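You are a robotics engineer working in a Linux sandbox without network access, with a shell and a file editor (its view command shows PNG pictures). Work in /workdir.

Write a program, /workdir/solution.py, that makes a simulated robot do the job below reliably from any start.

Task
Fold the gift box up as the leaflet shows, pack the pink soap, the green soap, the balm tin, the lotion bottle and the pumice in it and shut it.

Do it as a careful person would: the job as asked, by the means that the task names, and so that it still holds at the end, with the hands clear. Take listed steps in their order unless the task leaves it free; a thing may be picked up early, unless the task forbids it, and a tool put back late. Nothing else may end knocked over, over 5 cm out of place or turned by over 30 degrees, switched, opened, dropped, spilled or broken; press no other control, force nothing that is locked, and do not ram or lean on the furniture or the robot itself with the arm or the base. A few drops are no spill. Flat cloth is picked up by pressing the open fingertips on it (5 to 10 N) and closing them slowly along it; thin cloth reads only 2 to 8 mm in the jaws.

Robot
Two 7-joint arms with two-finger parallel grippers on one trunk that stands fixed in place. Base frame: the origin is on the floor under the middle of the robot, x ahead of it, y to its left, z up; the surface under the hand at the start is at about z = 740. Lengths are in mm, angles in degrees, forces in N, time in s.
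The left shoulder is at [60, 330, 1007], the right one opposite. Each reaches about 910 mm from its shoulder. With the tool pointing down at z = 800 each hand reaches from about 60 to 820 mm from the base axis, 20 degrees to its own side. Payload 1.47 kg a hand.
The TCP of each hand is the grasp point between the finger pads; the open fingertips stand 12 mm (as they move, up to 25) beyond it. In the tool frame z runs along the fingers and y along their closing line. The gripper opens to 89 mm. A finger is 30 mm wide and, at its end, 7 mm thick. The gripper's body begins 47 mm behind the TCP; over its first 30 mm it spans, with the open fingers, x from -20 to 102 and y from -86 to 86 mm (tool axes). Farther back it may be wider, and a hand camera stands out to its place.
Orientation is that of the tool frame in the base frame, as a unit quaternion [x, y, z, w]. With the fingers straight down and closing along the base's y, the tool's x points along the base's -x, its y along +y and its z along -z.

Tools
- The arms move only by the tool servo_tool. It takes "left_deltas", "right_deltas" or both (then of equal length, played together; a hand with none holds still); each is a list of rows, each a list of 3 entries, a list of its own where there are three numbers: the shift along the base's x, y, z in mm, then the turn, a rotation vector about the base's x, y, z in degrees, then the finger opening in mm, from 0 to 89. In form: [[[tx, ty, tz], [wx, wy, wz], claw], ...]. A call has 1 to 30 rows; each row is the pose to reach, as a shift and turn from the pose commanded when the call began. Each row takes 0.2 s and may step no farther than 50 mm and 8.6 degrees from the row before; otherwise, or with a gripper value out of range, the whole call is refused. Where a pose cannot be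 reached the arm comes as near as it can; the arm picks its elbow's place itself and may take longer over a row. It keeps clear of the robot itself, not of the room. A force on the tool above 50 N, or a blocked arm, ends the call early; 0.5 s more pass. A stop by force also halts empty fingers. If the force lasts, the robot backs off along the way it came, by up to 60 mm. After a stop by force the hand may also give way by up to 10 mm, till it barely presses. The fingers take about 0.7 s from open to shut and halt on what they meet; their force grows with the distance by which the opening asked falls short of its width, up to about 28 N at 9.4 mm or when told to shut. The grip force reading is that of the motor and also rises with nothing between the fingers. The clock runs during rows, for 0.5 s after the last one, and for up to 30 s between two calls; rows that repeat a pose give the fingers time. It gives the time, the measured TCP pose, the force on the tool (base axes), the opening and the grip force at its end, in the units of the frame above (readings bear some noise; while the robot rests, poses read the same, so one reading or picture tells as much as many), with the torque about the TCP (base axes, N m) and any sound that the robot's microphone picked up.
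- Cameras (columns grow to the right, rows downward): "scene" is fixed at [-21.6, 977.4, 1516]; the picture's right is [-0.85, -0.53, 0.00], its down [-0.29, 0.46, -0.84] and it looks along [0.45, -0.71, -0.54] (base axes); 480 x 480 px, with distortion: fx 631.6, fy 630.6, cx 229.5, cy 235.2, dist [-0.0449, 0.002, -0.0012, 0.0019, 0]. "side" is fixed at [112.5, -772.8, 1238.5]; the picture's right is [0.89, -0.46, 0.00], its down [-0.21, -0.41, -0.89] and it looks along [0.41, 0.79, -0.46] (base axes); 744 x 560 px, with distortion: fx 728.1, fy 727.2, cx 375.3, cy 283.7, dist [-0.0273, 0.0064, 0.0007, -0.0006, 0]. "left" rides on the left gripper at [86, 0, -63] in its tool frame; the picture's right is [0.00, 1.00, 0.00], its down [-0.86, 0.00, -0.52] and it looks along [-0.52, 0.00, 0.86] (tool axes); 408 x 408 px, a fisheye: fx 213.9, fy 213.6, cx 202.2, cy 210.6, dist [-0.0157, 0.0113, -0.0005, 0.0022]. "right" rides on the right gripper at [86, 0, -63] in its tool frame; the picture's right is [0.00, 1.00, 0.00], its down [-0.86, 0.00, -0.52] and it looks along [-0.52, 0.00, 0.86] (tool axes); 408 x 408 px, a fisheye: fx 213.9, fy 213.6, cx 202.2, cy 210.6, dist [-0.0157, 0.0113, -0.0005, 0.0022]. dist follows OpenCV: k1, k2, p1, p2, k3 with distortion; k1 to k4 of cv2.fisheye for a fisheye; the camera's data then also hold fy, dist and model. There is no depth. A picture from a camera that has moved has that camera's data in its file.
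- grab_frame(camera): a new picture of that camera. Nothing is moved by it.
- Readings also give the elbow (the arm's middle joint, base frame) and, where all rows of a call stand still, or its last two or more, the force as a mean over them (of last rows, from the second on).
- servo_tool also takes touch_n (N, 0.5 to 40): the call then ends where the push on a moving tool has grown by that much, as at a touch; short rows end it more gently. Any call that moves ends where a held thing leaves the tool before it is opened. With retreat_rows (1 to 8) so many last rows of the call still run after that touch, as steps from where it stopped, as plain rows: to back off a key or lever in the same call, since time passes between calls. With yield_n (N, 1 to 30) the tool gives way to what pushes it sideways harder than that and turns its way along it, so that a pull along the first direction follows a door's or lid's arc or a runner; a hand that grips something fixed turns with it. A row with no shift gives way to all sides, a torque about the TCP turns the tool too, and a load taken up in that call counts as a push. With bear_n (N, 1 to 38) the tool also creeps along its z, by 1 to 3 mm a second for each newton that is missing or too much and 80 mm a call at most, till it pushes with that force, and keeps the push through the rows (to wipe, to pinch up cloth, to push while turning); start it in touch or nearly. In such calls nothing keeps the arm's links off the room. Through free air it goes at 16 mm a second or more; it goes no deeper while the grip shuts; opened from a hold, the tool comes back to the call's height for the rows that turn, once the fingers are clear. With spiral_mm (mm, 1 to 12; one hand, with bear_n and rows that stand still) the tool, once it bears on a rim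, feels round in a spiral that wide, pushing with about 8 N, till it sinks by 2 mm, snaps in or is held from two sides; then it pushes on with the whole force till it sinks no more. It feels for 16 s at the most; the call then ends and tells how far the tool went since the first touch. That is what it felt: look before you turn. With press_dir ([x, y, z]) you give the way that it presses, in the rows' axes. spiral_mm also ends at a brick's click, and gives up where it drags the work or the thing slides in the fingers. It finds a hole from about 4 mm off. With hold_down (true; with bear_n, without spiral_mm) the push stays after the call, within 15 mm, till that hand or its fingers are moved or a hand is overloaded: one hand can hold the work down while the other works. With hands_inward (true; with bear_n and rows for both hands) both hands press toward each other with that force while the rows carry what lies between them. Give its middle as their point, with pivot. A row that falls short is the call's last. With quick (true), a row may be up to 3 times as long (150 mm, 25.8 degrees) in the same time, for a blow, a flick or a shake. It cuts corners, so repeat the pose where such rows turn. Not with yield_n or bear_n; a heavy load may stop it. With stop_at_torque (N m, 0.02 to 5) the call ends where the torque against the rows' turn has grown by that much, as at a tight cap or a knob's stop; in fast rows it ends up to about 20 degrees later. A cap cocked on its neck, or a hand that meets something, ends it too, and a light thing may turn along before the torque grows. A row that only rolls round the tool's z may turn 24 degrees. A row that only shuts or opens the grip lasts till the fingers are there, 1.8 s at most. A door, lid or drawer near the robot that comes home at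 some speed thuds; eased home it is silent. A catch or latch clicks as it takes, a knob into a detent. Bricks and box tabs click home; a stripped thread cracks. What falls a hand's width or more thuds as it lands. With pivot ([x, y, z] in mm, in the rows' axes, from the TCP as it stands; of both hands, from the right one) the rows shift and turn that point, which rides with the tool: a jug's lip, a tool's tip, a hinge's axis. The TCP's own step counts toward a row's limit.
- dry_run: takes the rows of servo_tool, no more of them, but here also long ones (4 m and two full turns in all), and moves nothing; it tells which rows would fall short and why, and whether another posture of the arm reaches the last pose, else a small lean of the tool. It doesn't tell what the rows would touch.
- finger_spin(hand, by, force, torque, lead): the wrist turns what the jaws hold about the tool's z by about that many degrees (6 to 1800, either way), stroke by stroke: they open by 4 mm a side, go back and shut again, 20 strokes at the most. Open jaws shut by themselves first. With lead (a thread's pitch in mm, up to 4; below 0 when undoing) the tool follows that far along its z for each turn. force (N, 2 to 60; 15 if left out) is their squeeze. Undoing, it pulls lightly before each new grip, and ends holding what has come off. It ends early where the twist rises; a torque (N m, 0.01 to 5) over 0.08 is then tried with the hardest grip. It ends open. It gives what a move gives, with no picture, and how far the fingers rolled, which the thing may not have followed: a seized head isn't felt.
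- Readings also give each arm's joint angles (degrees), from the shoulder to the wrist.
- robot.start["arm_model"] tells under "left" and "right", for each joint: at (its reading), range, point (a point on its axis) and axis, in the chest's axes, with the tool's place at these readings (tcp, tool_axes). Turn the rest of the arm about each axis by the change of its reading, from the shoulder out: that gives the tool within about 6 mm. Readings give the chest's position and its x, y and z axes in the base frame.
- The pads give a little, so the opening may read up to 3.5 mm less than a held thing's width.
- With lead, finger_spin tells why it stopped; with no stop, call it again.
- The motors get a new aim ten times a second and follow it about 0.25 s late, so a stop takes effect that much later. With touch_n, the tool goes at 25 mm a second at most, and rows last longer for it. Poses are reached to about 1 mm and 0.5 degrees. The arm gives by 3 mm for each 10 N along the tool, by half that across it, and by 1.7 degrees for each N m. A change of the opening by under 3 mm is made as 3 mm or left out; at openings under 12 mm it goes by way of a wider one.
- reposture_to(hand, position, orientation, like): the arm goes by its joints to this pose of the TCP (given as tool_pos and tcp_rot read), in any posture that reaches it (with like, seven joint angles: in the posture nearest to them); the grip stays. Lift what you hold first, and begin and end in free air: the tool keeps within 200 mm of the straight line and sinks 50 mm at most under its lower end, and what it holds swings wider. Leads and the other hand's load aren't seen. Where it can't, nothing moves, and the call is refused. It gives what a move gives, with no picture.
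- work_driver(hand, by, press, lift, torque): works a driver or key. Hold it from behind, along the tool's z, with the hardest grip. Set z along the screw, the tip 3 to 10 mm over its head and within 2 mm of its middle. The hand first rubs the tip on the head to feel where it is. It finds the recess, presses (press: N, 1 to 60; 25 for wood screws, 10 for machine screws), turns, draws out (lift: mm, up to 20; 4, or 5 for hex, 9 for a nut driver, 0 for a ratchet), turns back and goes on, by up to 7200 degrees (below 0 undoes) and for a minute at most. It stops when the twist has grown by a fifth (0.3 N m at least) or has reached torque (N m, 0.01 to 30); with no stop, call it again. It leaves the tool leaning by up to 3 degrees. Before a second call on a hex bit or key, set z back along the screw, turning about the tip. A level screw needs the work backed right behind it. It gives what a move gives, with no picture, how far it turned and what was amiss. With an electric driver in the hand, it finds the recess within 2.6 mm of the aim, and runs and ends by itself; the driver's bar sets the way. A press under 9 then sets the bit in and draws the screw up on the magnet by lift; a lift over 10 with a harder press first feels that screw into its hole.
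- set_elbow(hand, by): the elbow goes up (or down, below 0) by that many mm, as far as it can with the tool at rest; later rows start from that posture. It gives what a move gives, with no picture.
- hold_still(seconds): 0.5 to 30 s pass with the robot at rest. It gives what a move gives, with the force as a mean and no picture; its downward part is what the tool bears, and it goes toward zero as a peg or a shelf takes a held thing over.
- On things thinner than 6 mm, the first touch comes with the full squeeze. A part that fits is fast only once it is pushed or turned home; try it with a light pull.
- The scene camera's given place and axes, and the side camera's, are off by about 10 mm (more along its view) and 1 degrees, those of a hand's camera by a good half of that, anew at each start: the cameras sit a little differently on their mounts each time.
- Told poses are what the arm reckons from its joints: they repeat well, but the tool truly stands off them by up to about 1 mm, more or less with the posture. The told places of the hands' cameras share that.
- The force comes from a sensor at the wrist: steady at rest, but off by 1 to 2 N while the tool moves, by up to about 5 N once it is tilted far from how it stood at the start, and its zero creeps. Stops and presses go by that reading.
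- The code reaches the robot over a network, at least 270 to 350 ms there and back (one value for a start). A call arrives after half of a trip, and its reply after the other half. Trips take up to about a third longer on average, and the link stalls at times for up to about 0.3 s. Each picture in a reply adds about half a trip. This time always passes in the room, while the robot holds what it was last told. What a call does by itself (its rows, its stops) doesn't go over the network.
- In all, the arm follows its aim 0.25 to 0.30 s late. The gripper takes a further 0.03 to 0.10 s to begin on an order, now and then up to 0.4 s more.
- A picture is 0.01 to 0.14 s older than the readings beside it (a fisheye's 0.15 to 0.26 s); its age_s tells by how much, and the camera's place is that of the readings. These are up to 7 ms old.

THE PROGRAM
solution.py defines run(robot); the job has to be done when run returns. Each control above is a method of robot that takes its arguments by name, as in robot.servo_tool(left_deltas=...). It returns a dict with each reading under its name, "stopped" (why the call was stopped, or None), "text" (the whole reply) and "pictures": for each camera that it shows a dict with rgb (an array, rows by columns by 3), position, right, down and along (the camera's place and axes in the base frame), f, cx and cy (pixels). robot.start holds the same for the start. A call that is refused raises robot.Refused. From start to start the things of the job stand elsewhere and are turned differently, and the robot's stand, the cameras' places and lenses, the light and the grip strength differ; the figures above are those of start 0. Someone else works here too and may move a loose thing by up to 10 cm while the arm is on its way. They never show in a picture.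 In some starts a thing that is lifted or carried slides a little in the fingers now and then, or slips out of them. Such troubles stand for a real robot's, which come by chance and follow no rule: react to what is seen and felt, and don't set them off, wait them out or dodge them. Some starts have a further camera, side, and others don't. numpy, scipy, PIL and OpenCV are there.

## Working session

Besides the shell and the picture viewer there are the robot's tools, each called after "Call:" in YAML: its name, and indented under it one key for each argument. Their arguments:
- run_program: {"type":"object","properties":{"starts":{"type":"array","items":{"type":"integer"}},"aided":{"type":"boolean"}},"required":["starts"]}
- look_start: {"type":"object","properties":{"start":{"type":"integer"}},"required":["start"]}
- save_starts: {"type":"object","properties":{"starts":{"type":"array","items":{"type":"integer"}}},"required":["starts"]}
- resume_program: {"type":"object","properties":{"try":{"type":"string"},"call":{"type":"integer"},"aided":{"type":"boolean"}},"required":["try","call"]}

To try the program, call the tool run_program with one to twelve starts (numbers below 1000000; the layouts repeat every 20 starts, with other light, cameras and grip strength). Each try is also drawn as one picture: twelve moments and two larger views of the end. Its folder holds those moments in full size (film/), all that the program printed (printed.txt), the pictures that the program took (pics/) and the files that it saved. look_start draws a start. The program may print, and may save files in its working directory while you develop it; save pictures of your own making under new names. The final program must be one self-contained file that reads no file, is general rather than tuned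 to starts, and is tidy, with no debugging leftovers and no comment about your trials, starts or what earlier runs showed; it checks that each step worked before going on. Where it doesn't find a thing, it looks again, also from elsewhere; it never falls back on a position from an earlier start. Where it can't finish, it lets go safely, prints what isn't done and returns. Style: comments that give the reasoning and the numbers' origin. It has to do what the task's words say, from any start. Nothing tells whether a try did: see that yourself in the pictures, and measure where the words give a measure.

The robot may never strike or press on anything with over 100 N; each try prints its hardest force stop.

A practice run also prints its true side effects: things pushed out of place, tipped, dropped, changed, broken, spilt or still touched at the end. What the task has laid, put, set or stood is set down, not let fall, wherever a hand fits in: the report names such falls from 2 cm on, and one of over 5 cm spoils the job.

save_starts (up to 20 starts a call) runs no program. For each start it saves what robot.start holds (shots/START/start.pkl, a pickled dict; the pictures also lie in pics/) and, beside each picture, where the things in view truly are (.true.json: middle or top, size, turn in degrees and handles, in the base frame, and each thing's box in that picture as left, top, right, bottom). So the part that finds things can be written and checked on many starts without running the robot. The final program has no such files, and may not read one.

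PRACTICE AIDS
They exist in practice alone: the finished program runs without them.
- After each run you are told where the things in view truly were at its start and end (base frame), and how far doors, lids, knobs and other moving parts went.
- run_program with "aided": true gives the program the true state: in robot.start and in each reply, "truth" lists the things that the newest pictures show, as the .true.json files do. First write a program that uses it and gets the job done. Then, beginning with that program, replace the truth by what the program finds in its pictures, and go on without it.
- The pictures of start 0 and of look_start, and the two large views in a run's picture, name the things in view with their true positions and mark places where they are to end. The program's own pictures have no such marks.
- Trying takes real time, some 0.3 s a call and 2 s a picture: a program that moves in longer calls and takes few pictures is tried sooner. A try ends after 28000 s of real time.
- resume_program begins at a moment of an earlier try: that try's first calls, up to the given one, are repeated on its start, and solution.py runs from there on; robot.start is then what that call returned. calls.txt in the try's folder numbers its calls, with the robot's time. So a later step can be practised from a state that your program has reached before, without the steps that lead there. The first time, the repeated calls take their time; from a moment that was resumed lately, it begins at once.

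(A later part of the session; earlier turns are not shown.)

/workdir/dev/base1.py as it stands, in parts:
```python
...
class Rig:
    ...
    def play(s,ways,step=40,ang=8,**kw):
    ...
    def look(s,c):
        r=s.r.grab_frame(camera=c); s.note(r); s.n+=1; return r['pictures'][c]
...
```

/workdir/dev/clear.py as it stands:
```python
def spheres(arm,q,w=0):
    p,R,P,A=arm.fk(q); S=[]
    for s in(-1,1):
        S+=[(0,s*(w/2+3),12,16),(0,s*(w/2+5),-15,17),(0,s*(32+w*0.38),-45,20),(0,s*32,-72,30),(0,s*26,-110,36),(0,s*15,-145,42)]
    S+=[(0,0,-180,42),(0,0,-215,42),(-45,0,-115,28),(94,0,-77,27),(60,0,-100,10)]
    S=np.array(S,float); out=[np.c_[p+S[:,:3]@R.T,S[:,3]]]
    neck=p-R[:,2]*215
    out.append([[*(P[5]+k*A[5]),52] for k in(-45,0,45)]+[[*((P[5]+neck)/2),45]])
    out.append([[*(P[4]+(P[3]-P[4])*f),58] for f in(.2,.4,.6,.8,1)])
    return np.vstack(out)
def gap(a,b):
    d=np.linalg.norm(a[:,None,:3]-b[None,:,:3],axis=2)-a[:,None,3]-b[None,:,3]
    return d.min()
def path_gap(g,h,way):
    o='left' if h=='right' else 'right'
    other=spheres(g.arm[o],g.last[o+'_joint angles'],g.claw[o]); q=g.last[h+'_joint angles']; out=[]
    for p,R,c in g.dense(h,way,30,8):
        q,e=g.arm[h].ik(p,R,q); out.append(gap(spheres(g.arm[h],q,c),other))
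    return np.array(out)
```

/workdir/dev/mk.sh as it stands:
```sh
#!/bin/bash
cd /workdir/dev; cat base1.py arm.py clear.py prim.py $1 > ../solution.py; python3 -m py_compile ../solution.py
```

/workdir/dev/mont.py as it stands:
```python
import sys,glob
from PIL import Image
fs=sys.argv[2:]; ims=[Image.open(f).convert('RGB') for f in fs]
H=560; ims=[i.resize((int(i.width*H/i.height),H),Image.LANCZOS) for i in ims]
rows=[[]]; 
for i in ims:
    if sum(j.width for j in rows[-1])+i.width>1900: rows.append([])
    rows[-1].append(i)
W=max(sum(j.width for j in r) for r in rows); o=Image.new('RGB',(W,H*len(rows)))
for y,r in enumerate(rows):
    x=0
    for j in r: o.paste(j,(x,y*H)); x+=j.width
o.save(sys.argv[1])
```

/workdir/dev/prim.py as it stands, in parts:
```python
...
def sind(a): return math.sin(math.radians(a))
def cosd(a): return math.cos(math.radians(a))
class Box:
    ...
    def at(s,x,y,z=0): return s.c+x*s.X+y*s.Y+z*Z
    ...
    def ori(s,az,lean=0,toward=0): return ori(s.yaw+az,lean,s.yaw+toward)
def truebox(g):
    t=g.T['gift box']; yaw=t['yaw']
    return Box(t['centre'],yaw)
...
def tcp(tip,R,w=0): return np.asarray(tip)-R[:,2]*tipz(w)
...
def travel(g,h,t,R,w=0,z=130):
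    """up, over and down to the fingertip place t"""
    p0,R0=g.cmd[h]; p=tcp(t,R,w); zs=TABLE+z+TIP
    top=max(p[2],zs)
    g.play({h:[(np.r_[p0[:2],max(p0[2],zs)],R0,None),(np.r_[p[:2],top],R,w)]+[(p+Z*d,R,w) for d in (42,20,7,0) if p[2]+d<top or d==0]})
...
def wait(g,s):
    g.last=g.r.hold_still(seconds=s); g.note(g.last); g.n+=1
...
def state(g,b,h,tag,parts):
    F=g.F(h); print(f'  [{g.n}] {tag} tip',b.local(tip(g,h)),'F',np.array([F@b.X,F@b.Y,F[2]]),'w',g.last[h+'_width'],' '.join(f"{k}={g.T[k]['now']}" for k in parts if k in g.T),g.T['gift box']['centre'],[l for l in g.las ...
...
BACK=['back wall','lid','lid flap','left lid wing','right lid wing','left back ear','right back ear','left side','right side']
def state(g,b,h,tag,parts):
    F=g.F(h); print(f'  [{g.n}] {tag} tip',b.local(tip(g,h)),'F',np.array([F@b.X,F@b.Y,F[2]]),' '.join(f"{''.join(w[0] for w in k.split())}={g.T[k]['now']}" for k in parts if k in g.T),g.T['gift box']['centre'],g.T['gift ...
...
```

```bash
cd /workdir; head -62 runs/038_start0/printed.txt | cut -c1-230; tail -4 runs/038_start0/calls.txt
```

```text
    touched rs=89.6 rfe=89.6 rbe=70.4 wt=79.3 iw=99.7 fw=89.5 ls=88.8 lbe=79.6 lfe=89.6 [366.0, 171.0, 742.0] -90.0 0
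[8] hold [ 0.8  0.7 -1.4] right t 332.0 p [539.6 146.8 769.5] err [0. 0. 0.] F [0.1, -2.7, 31.0] w 0.0 21.9 
     rs=89.6 rfe=89.6 rbe=69.4 wt=79.3 iw=99.7 fw=89.5 ls=88.8 lbe=79.6 lfe=89.6 [366.0, 171.0, 742.0] -90.0 0
  [12] table  r  46.7 z  0.80 Fn   0.1 Fz   0.0 Ft   0.0 ang [0.1, 0.1, -0.1] [366.0, 171.0, 742.0] 340.6
  [13] edge   r  40.1 z  2.20 Fn   7.8 Fz   0.0 Ft  -1.1 ang [1.9, 0.1, -0.1] [366.0, 171.0, 742.0] 342.4
  [14] more   r  39.8 z  3.90 Fn  11.6 Fz   0.0 Ft  -1.2 ang [4.4, 0.1, -0.1] [366.0, 171.0, 742.0] 343.6
  [15] up 4   r  39.5 z  6.10 Fn  11.9 Fz  -1.2 Ft  -1.4 ang [7.7, 0.1, -0.1] [366.0, 171.0, 742.0] 345.0
  [16] up 10  r  38.9 z  9.80 Fn  11.8 Fz  -1.7 Ft  -1.4 ang [12.7, 0.1, -0.1] [366.0, 171.0, 742.0] 346.5
  [17] up 18  r  37.2 z 15.50 Fn  11.2 Fz  -0.6 Ft   0.0 ang [21.2, 0.1, -0.1] [366.0, 171.0, 742.0] 347.9
  [18] up 30  r  32.9 z 23.80 Fn  10.2 Fz   1.5 Ft   0.1 ang [34.7, 0.1, -0.1] [366.0, 171.0, 742.0] 349.3
  [19] up 45  r  24.7 z 33.50 Fn   7.7 Fz   3.4 Ft   0.2 ang [52.7, 0.1, -0.1] [366.0, 171.0, 742.0] 350.8
  [20] over   r -27.2 z  8.70 Fn   0.3 Fz   3.2 Ft  -0.3 ang [168.9, 0.1, -0.1] [366.0, 171.0, 742.0] 354.4
   gap left [ 2.  2.  3.  4.  6.  8. 10. 13. 15. 18. 21. 23. 26. 28. 30. 32.]
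  [22] let go r  21.9 z 20.40 Fn   0.3 Fz   0.2 Ft  -0.1 ang [99.8, 0.1, -0.1] [366.0, 171.0, 742.0] 364.3
     rs=89.5 rfe=89.6 rbe=69.4 wt=79.3 iw=99.7 fw=89.5 ls=88.7 lbe=79.6 lfe=89.6 lf=99.8 [366.0, 171.0, 742.0] -90.0 0
  [24] table  r  46.3 z  1.10 Fn  -0.1 Fz   0.1 Ft   0.1 ang [0.3, 0.1, -0.1] [366.0, 171.0, 742.0] 371.1
  [25] edge   r  39.6 z  0.60 Fn   6.2 Fz   1.7 Ft   0.7 ang [0.2, 0.1, -0.1] [366.0, 171.0, 742.0] 372.9
  [26] more   r  39.6 z  0.70 Fn   8.7 Fz   2.0 Ft   1.0 ang [0.2, 0.1, -0.1] [366.0, 171.0, 742.0] 374.2
  [27] more   r  39.5 z  0.70 Fn  11.1 Fz   2.3 Ft   1.6 ang [0.2, 0.1, -0.1] [366.0, 171.0, 742.0] 375.2
  [28] up 4   r  39.3 z  1.70 Fn  11.1 Fz  -0.5 Ft   0.0 ang [1.7, 0.1, -0.1] [366.0, 171.0, 742.0] 376.6
  [29] up 10  r  38.9 z  5.50 Fn  10.6 Fz  -1.3 Ft  -0.3 ang [7.1, 0.1, -0.1] [366.0, 171.0, 742.0] 378.1
  [30] up 18  r  38.1 z 11.00 Fn  11.6 Fz  -2.2 Ft  -1.3 ang [14.8, 0.1, -0.1] [366.0, 171.0, 742.0] 379.5
  [31] up 30  r  35.4 z 18.60 Fn  12.2 Fz   0.5 Ft   1.0 ang [26.6, 0.1, -0.1] [366.0, 171.0, 742.0] 380.9
  [32] up 45  r  28.2 z 29.60 Fn  10.3 Fz   4.0 Ft   2.0 ang [45.7, 0.1, -0.1] [366.0, 171.0, 742.0] 382.4
  [33] over   r   2.7 z 28.90 Fn   2.6 Fz  -0.4 Ft  -0.9 ang [87.4, 0.1, -0.1] [366.0, 171.0, 742.0] 384.2
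     rs=89.5 rfe=89.6 rbe=69.4 wt=79.3 iw=99.7 fw=89.5 ls=88.7 lbe=79.6 lfe=89.6 llw=43.6 lf=99.8 [366.0, 171.0, 742.0] -90.0 0
    touched rs=89.5 rfe=89.6 rbe=69.4 wt=79.2 iw=99.8 fw=89.5 ls=88.7 lbe=79.6 lfe=89.6 llw=43.5 lf=99.8 [362.0, 167.0, 741.0] -91.0 0
[40] hold [-0.1  0.2 -0.5] right t 404.6 p [350.9 115.3 770.5] err [0. 0. 0.] F [-1.0, -2.1, 20.0] w 0.0 21.9 
     rs=89.5 rfe=89.6 rbe=69.4 wt=79.2 iw=99.8 fw=89.5 ls=88.7 lbe=79.6 lfe=89.6 llw=43.5 lf=99.8 [362.0, 167.0, 741.0] -91.0 0
  [42] ear tip [-70.3  45.4  13.5] F [ 0.9  0.5 -0.6] bw=0.1 l=0.0 lf=99.8 llw=43.5 rlw=0.5 lbe=161.9 rbe=69.4 ls=88.7 rs=89.5 [362.0, 167.0, 741.0] 0
  [44] let go tip [-74.2 101.2  13.5] F [ 0.4  0.  -0.2] bw=0.1 l=0.0 lf=99.8 llw=43.5 rlw=0.5 lbe=92.8 rbe=69.4 ls=88.7 rs=89.4 [362.0, 167.0, 741.0] 0
    touched rs=89.4 rfe=89.6 rbe=69.4 wt=79.1 iw=99.9 fw=89.5 ls=88.7 lbe=92.8 lfe=89.6 llw=43.5 lf=99.7 [362.0, 166.0, 742.0] -91.0 0
[50] hold [ 0.7  0.  -0.9] left t 431.6 p [553.4 195.2 770.7] err [0. 0. 0.] F [-2.8, -1.3, 29.4] w 0.0 22.1 
     rs=89.4 rfe=89.6 rbe=69.4 wt=79.1 iw=99.9 fw=89.5 ls=88.7 lbe=92.8 lfe=89.6 llw=43.5 lf=99.7 [363.0, 166.0, 742.0] -91.0 0
  [53] table  r  45.9 z  0.10 Fn  -0.2 Fz   0.3 Ft   0.2 ang [0.5, 0.1, -0.1] [363.0, 166.0, 742.0] 436.6
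  [54] edge   r  40.4 z  0.00 Fn   7.7 Fz   5.0 Ft  -3.1 ang [0.4, 0.1, -0.1] [363.0, 166.0, 742.0] 438.5
  [55] more   r  40.4 z  0.10 Fn  10.7 Fz   6.3 Ft  -4.5 ang [0.4, 0.1, -0.1] [363.0, 166.0, 742.0] 439.7
  [56] more   r  40.2 z  0.20 Fn  13.1 Fz   7.1 Ft  -4.6 ang [0.4, 0.1, -0.1] [363.0, 166.0, 742.0] 440.7
  [57] up 4   r  40.0 z  0.30 Fn  10.4 Fz   1.6 Ft  -1.3 ang [0.5, 0.1, -0.1] [363.0, 166.0, 742.0] 442.2
  [58] up 10  r  39.8 z  2.60 Fn  10.0 Fz  -0.6 Ft   0.3 ang [3.7, 0.1, -0.1] [363.0, 166.0, 742.0] 443.6
  [59] up 18  r  39.0 z  7.20 Fn  10.6 Fz  -1.3 Ft  -0.0 ang [10.4, 0.1, -0.1] [363.0, 166.0, 742.0] 445.0
  [60] up 30  r  36.1 z 15.70 Fn  12.4 Fz   0.0 Ft  -0.5 ang [23.1, 0.1, -0.1] [363.0, 166.0, 742.0] 446.5
  [61] up 45  r  28.4 z 27.30 Fn  11.7 Fz   5.1 Ft  -1.3 ang [43.5, 0.1, -0.1] [364.0, 166.0, 742.0] 447.9
  [62] over   r   4.5 z 28.80 Fn   3.2 Fz   0.7 Ft   1.6 ang [83.3, 0.1, -0.1] [364.0, 166.0, 742.0] 449.8
     rs=89.4 rfe=89.6 rbe=69.4 wt=79.1 iw=99.9 fw=89.5 ls=88.7 lbe=92.8 lfe=89.6 rlw=41.1 llw=43.5 lf=99.7 [364.0, 166.0, 742.0] -91.0 0
    touched rs=89.4 rfe=89.6 rbe=69.3 wt=79.1 iw=99.9 fw=89.5 ls=88.7 lbe=92.8 lfe=89.6 rlw=41.0 llw=43.5 lf=99.7 [362.0, 166.0, 741.0] -91.0 0
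[69] hold [-9.3  3.6 -8.6] left t 467.4 p [331.8 210.2 768.9] err [0. 0. 0.] F [0.0, -0.2, 0.7] w 0.0 22.9 
     rs=89.4 rfe=89.6 rbe=69.3 wt=79.1 iw=99.9 fw=89.5 ls=89.3 lbe=92.7 lfe=89.6 rlw=41.0 llw=43.5 lf=99.7 [355.0, 167.0, 741.0] -90.0 0
!! stopped in row 2 (left hand): the force on the tool passed its limit at 53 N (the readings are from after the stop); the commanded pose is now the measured one []
  [72] ear tip [68.6 46.  13.1] F [-0.2  0.6 -1. ] bw=0.0 l=0.1 lf=99.7 llw=43.5 rlw=41.0 lbe=92.7 rbe=158.4 ls=90.1 rs=89.4 [356.0, 166.0, 741.0] 0
  [74] let go tip [ 74.2 101.5  13.6] F [ 0.7  0.7 -0.3] bw=0.0 l=0.1 lf=99.7 llw=43.5 rlw=41.0 lbe=92.7 rbe=90.1 ls=90.1 rs=89.4 [356.0, 166.0, 741.0] 0
  [76] over wing tip [ 99.5 184.3  15.2] F [1.1 0.5 0.1] bw=0.0 l=-0.0 lf=99.7 llw=43.5 rlw=41.0 lbe=92.7 rbe=90.1 ls=90.1 rs=89.4 [356.0, 166.0, 741.0] 0
  [78] pinched tip [ 85.  184.   24.4] F [-1.8 -2.5 10.9] bw=0.0 l=0.0 lf=99.7 llw=43.5 rlw=87.7 lbe=92.5 rbe=90.1 ls=90.1 rs=89.4 [360.0, 172.0, 742.0] 0
  [79] 35 tip [ 92.7 156.7  76.6] F [ 0.6  3.1 -2. ] bw=0.0 l=11.2 lf=99.7 llw=43.5 rlw=88.8 lbe=92.5 rbe=89.9 ls=90.1 rs=89.4 [363.0, 169.0, 745.0] 3
  [80] 65 tip [ 92.2 107.5 107.3] F [ 2.   3.9 -3.2] bw=0.0 l=6.0 lf=99.7 llw=43.5 rlw=88.9 lbe=92.5 rbe=89.9 ls=90.1 rs=89.4 [362.0, 169.0, 744.0] 2
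  [81] 80 tip [ 92.2  78.2 111.9] F [ 2.1  3.4 -2.4] bw=0.0 l=4.6 lf=99.7 llw=43.5 rlw=88.5 lbe=92.5 rbe=89.9 ls=90.1 rs=89.4 [361.0, 169.0, 744.0] 2
  [82] 89 tip [ 92.6  60.6 111.8] F [ 2.7  4.  -2.8] bw=0.0 l=4.6 lf=99.7 llw=43.5 rlw=88.3 lbe=92.5 rbe=89.9 ls=90.1 rs=89.3 [361.0, 169.0, 745.0] 3
  [84] back tip [ 91.  140.2  90.2] F [-0.3  0.2 -2. ] bw=0.0 l=0.8 lf=99.7 llw=43.5 rlw=88.4 lbe=92.5 rbe=89.9 ls=90.0 rs=89.3 [364.0, 170.0, 742.0] 0
  [85] open tip [ 99.1 139.2  92.4] F [ 0.5  1.4 -1.1] bw=0.0 l=0.8 lf=99.7 llw=43.5 rlw=51.2 lbe=92.5 rbe=89.9 ls=90.0 rs=89.3 [364.0, 171.0, 741.0] 0
  [86] out tip [ 99.7  97.1 148.4] F [ 0.9  1.7 -1.3] bw=39.0 l=0.8 lf=99.7 llw=43.5 rlw=51.2 lbe=92.5 rbe=89.9 ls=90.0 rs=89.3 [363.0, 171.0, 741.0] 0
[93] grip lotion bottle right t 533.6 p [ 521.9 -242.3  774.9] err [-0.1 -0.3  0.1] F [0.2, -1.0, -0.6] w 32.0 25.6 
   weight [0.5 0.2 0.7] [522.0, -242.0, 860.0]
248 613.4 s servo_tool
249 614.6 s servo_tool
250 614.9 s grab_frame
251 615.4 s grab_frame
```

```bash
cd /workdir; cat > dev/e14.py <<'E'
def run(robot):
    g=Rig(robot); g.look('right'); b=truebox(g); S=100
    SX={'left':-1,'right':1}; R={'left':b.ori(180),'right':b.ori(0)}
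    def piv(a):
        if a<=90: return np.array([73.6+(48+S)*cosd(a),2+(48+S)*sind(a)])
        return np.array([73.6+S*cosd(a),50+S*sind(a)])
    def P(h,a,x,dn=0):
        y,z=piv(a)+dn*np.array([-sind(a),cosd(a)]); return tcp(b.at(SX[h]*(x+15),y,z-15),R[h])
    def both(L,tag,step=9):
        g.play({h:[(P(h,*q),R[h],0) for q in L] for h in SX},step=step)
        for h in SX: state(g,b,h,tag,BACK)
    a0=39.5
    for h in ('right','left'):
        travel(g,h,P(h,a0,134,-14)-Z*23.6,R[h],z=170)
    g.look('left'); g.look('right')
    both([(a0,93.3+39*cosd(t),39*(sind(t)-1)) for t in (40,50,60,70,80,90)],'in')
    both([(a0,90)],'squeeze'); g.look('side'); g.look('scene')
    for a1 in (65,90,105,120,135,145,155,165):
        both([(a,90) for a in np.linspace(a0,a1,5)[1:]],f'{a1}'); a0=a1
        if a1 in (135,165): g.look('side'); g.look('scene'); g.look('right')
    both([(a0,97)],'loose'); both([(a0,115)],'off'); wait(g,2); state(g,b,'left','later',BACK); g.look('scene'); g.look('right')
E
dev/mk.sh e14.py
```

```text
(no output)
```

Call:
resume_program:
  try: "038_start0"
  call: 251
  aided: true

```text
start 0: the program ran to its end; ended at 659 s after 29 calls; force stops 1, the hardest at 53 N; side effects: gift box front is still touched; gift box left dust is still touched; picture: runs/039_start0/film.png
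truly, at the start (base frame, mm): gift box middle [453.0, 130.0, 741.0], turned -54.0 degrees; pink soap middle [478.0, -309.0, 759.0], turned -30.0 degrees; gift box inside top [454.0, 131.0, 743.0], turned -54.0 degrees; green soap middle [622.0, -300.0, 759.0], turned -30.0 degrees; balm tin middle [579.0, -373.0, 758.0], turned -30.0 degrees; lotion bottle middle [522.0, -242.0, 759.0], turned -30.0 degrees; pumice middle [566.0, -176.0, 759.0], turned -30.0 degrees; gift box right side middle [525.0, 33.0, 741.0], turned to 0.0 degrees (shut 90.0, open 0.0); gift box front wall middle [374.0, 72.0, 741.0], turned to -0.0 degrees (shut 90.0, open 0.0); gift box right front ear middle [444.0, -26.0, 741.0], turned to -0.0 degrees (shut 90.0, open 0.0); gift box wall top middle [352.0, 55.0, 741.0], turned to -0.0 degrees (shut 90.0, open 0.0); gift box inner wall middle [330.0, 39.0, 741.0], turned to -0.0 degrees (shut 90.0, open 0.0); gift box back wall middle [532.0, 188.0, 741.0], turned to -0.0 degrees (shut 90.0, open 0.0); gift box right back ear middle [603.0, 91.0, 741.0], turned to 0.0 degrees (shut 90.0, open 0.0); gift box left side middle [381.0, 227.0, 741.0], turned to 0.0 degrees (shut 90.0, open 0.0); gift box left front ear middle [301.0, 168.0, 741.0], turned to -0.0 degrees (shut 90.0, open 0.0)
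truly, at the end (base frame, mm): gift box middle [253.0, 177.0, 728.0], turned -87.0 degrees; pink soap middle [212.0, 231.0, 719.0], turned 4.0 degrees; gift box inside top [254.0, 177.0, 730.0], turned -87.0 degrees; green soap middle [219.0, 117.0, 723.0], turned 4.0 degrees; balm tin middle [262.0, 133.0, 745.0], turned 6.0 degrees; lotion bottle middle [252.0, 214.0, 741.0], turned -87.0 degrees; pumice middle [218.0, 174.0, 722.0], turned 5.0 degrees; gift box left lid wing middle [356.0, 281.0, 820.0], turned to 81.5 degrees (shut 90.0, open 0.0); gift box right lid wing middle [371.0, 84.0, 826.0], turned to 54.2 degrees (shut 90.0, open 0.0); gift box left back ear middle [300.0, 251.0, 781.0], turned to 90.5 degrees (shut 90.0, open 0.0); gift box right back ear middle [308.0, 112.0, 786.0], turned to 89.8 degrees (shut 90.0, open 0.0); gift box lid middle [379.0, 187.0, 816.0], turned to 95.5 degrees (shut 90.0, open 0.0); gift box right side middle [248.0, 80.0, 753.0], turned to 89.2 degrees (shut 90.0, open 0.0); gift box left side middle [236.0, 273.0, 746.0], turned to 89.7 degrees (shut 90.0, open 0.0); gift box back wall middle [341.0, 183.0, 756.0], turned to -46.3 degrees (shut 90.0, open 0.0); gift box inner wall middle [183.0, 172.0, 719.0], turned to 100.3 degrees (shut 90.0, open 0.0)
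truly, parts that move: gift box right side turns from 90 (shut) to 0 (open) degrees: 0 at the start, 0 to 89.6 on the way, 89.2 at the end; gift box front wall turns from 90 (shut) to 0 (open) degrees: -0 at the start, -0 to 89.5 on the way, 89.5 at the end; gift box right front ear turns from 90 (shut) to 0 (open) degrees: -0 at the start, -0 to 89.6 on the way, 89.6 at the end; gift box wall top turns from 90 (shut) to 0 (open) degrees: -0 at the start, -0 to 79.3 on the way, 78.9 at the end; gift box inner wall turns from 90 (shut) to 0 (open) degrees: -0 at the start, -0 to 100.3 on the way, 100.3 at the end; gift box back wall turns from 90 (shut) to 0 (open) degrees: -0 at the start, -49.6 to 44.5 on the way, -46.3 at the end; gift box right back ear turns from 90 (shut) to 0 (open) degrees: 0 at the start, 0 to 158.4 on the way, 89.8 at the end; gift box left side turns from 90 (shut) to 0 (open) degrees: 0 at the start, 0 to 90.2 on the way, 89.7 at the end
] 29
  [13] 105 tip [108.9  49.4 130.4] F [10.2  1.1  0.3] bw=24.1 l=-3.1 lf=99.6 llw=92.6 rlw=93.2 lbe=90.5 rbe=89.8 ls=89.8 rs=89.3 [260.0, 172.0, 731.0] 29
  [14] 120 tip [-108.2   25.6  124.6] F [-10.2   3.8   3.8] bw=23.2 l=-2.5 lf=99.6 llw=92.5 rlw=92.6 lbe=90.5 rbe=89.8 ls=89.8 rs=89.3 [248.0, 172.0, 723.0] 32
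  [14] 120 tip [108.9  27.1 123.4] F [11.   2.9  4. ] bw=23.2 l=-2.5 lf=99.6 llw=92.5 rlw=92.6 lbe=90.5 rbe=89.8 ls=89.8 rs=89.3 [248.0, 172.0, 723.0] 32
  [15] 135 tip [-108.2    6.   110.2] F [-11.7   4.8   6.3] bw=28.0 l=2.1 lf=99.6 llw=92.9 rlw=92.5 lbe=90.5 rbe=89.8 ls=89.7 rs=89.2 [248.0, 171.0, 725.0] 29
  [15] 135 tip [109.2   7.7 109.3] F [12.6  4.6  7.3] bw=28.0 l=2.1 lf=99.6 llw=92.9 rlw=92.5 lbe=90.5 rbe=89.8 ls=89.7 rs=89.2 [248.0, 171.0, 725.0] 29
  [19] 145 tip [-107.9   -6.    95.7] F [-10.    3.3   4.4] bw=-0.3 l=42.1 lf=99.6 llw=93.7 rlw=91.8 lbe=90.5 rbe=89.8 ls=89.7 rs=89.2 [247.0, 172.0, 725.0] 28
  [19] 145 tip [108.4  -2.9  95.2] F [10.6  5.7  4.8] bw=-0.3 l=42.1 lf=99.6 llw=93.7 rlw=91.8 lbe=90.5 rbe=89.8 ls=89.7 rs=89.2 [247.0, 172.0, 725.0] 28
  [20] 155 tip [-107.   -16.5   78.2] F [-7.2  0.6  1.8] bw=-27.9 l=76.2 lf=99.6 llw=94.5 rlw=91.7 lbe=90.5 rbe=89.8 ls=89.7 rs=89.2 [248.0, 172.0, 725.0] 29
  [20] 155 tip [108.3 -12.9  78.4] F [9.3 4.6 2.2] bw=-27.9 l=76.2 lf=99.6 llw=94.5 rlw=91.7 lbe=90.5 rbe=89.8 ls=89.7 rs=89.2 [248.0, 172.0, 725.0] 29
  [21] 165 tip [-106.3  -23.2   61.9] F [-6.6  0.6  1.5] bw=-49.2 l=99.0 lf=99.6 llw=94.6 rlw=91.7 lbe=90.5 rbe=89.8 ls=89.7 rs=89.2 [248.0, 172.0, 725.0] 29
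  [21] 165 tip [108.  -19.6  61.9] F [10.7  3.9  2.6] bw=-49.2 l=99.0 lf=99.6 llw=94.6 rlw=91.7 lbe=90.5 rbe=89.8 ls=89.7 rs=89.2 [248.0, 172.0, 725.0] 29
  [25] loose tip [-111.2  -22.8   61.9] F [0.3 0.3 2.3] bw=-48.6 l=98.2 lf=99.6 llw=89.0 rlw=85.8 lbe=90.5 rbe=89.8 ls=89.7 rs=89.2 [248.0, 172.0, 725.0] 29
  [25] loose tip [111.5 -23.5  61. ] F [2.5 1.3 0.5] bw=-48.6 l=98.2 lf=99.6 llw=89.0 rlw=85.8 lbe=90.5 rbe=89.8 ls=89.7 rs=89.2 [248.0, 172.0, 725.0] 29
  [26] off tip [-129.7  -21.6   62.8] F [1.2 1.6 3. ] bw=-46.3 l=95.5 lf=99.6 llw=81.5 rlw=54.2 lbe=90.5 rbe=89.8 ls=89.7 rs=89.2 [254.0, 177.0, 728.0] 29
  [26] off tip [129.8 -23.3  60.6] F [ 0.8  0.9 -0.2] bw=-46.3 l=95.5 lf=99.6 llw=81.5 rlw=54.2 lbe=90.5 rbe=89.8 ls=89.7 rs=89.2 [254.0, 177.0, 728.0] 29
  [27] later tip [-129.6  -21.7   62.8] F [0.2 1.5 3.2] bw=-46.3 l=95.5 lf=99.6 llw=81.5 rlw=54.2 lbe=90.5 rbe=89.8 ls=89.7 rs=89.2 [253.0, 177.0, 728.0] 29
```

```bash
cd /workdir; head -12 runs/039_start0/printed.txt | cut -c1-230; python3 dev/mont.py m.png $(ls runs/039_start0/pics/*.png | sed -n '4,7p')
```

```text
  [7] in tip [-110.8  187.6   82.3] F [-4.2  0.6  1. ] bw=38.5 l=0.2 lf=99.6 llw=83.9 rlw=89.2 lbe=90.5 rbe=89.8 ls=89.8 rs=89.3 [363.0, 172.0, 741.0] 0
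  [7] in tip [111.2 188.9  80.4] F [ 5.6  1.1 -0.2] bw=38.5 l=0.2 lf=99.6 llw=83.9 rlw=89.2 lbe=90.5 rbe=89.8 ls=89.8 rs=89.3 [363.0, 172.0, 741.0] 0
  [8] squeeze tip [-108.2  187.8   81.5] F [-5.7 -0.2  0.8] bw=38.2 l=0.2 lf=99.6 llw=92.3 rlw=92.5 lbe=90.5 rbe=89.8 ls=89.8 rs=89.3 [363.0, 173.0, 742.0] 0
  [8] squeeze tip [109.1 189.2  80.1] F [ 7.7  1.4 -0.3] bw=38.2 l=0.2 lf=99.6 llw=92.3 rlw=92.5 lbe=90.5 rbe=89.8 ls=89.8 rs=89.3 [363.0, 173.0, 742.0] 0
  [11] 65 tip [-108.7  136.1  120.6] F [-7.2  0.4 -0.8] bw=44.5 l=-2.6 lf=99.6 llw=92.4 rlw=92.7 lbe=90.5 rbe=89.8 ls=89.8 rs=89.3 [337.0, 173.0, 749.0] 7
  [11] 65 tip [108.7 137.2 119.4] F [ 8.5  1.1 -1. ] bw=44.5 l=-2.6 lf=99.6 llw=92.4 rlw=92.7 lbe=90.5 rbe=89.8 ls=89.8 rs=89.3 [337.0, 173.0, 749.0] 7
  [12] 90 tip [-108.    73.3  134.7] F [-8.2 -0.1  0.3] bw=31.7 l=-3.1 lf=99.6 llw=92.5 rlw=93.2 lbe=90.5 rbe=89.8 ls=89.8 rs=89.3 [282.0, 173.0, 743.0] 22
  [12] 90 tip [109.   74.7 133.5] F [ 9.4  0.8 -1.1] bw=31.7 l=-3.1 lf=99.6 llw=92.5 rlw=93.2 lbe=90.5 rbe=89.8 ls=89.8 rs=89.3 [282.0, 173.0, 743.0] 22
  [13] 105 tip [-108.1   46.6  131.4] F [-9.  -0.2 -0.2] bw=24.1 l=-3.1 lf=99.6 llw=92.6 rlw=93.2 lbe=90.5 rbe=89.8 ls=89.8 rs=89.3 [260.0, 172.0, 731.0] 29
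  [13] 105 tip [108.9  49.4 130.4] F [10.2  1.1  0.3] bw=24.1 l=-3.1 lf=99.6 llw=92.6 rlw=93.2 lbe=90.5 rbe=89.8 ls=89.8 rs=89.3 [260.0, 172.0, 731.0] 29
  [14] 120 tip [-108.2   25.6  124.6] F [-10.2   3.8   3.8] bw=23.2 l=-2.5 lf=99.6 llw=92.5 rlw=92.6 lbe=90.5 rbe=89.8 ls=89.8 rs=89.3 [248.0, 172.0, 723.0] 32
  [14] 120 tip [108.9  27.1 123.4] F [11.   2.9  4. ] bw=23.2 l=-2.5 lf=99.6 llw=92.5 rlw=92.6 lbe=90.5 rbe=89.8 ls=89.8 rs=89.3 [248.0, 172.0, 723.0] 32
```

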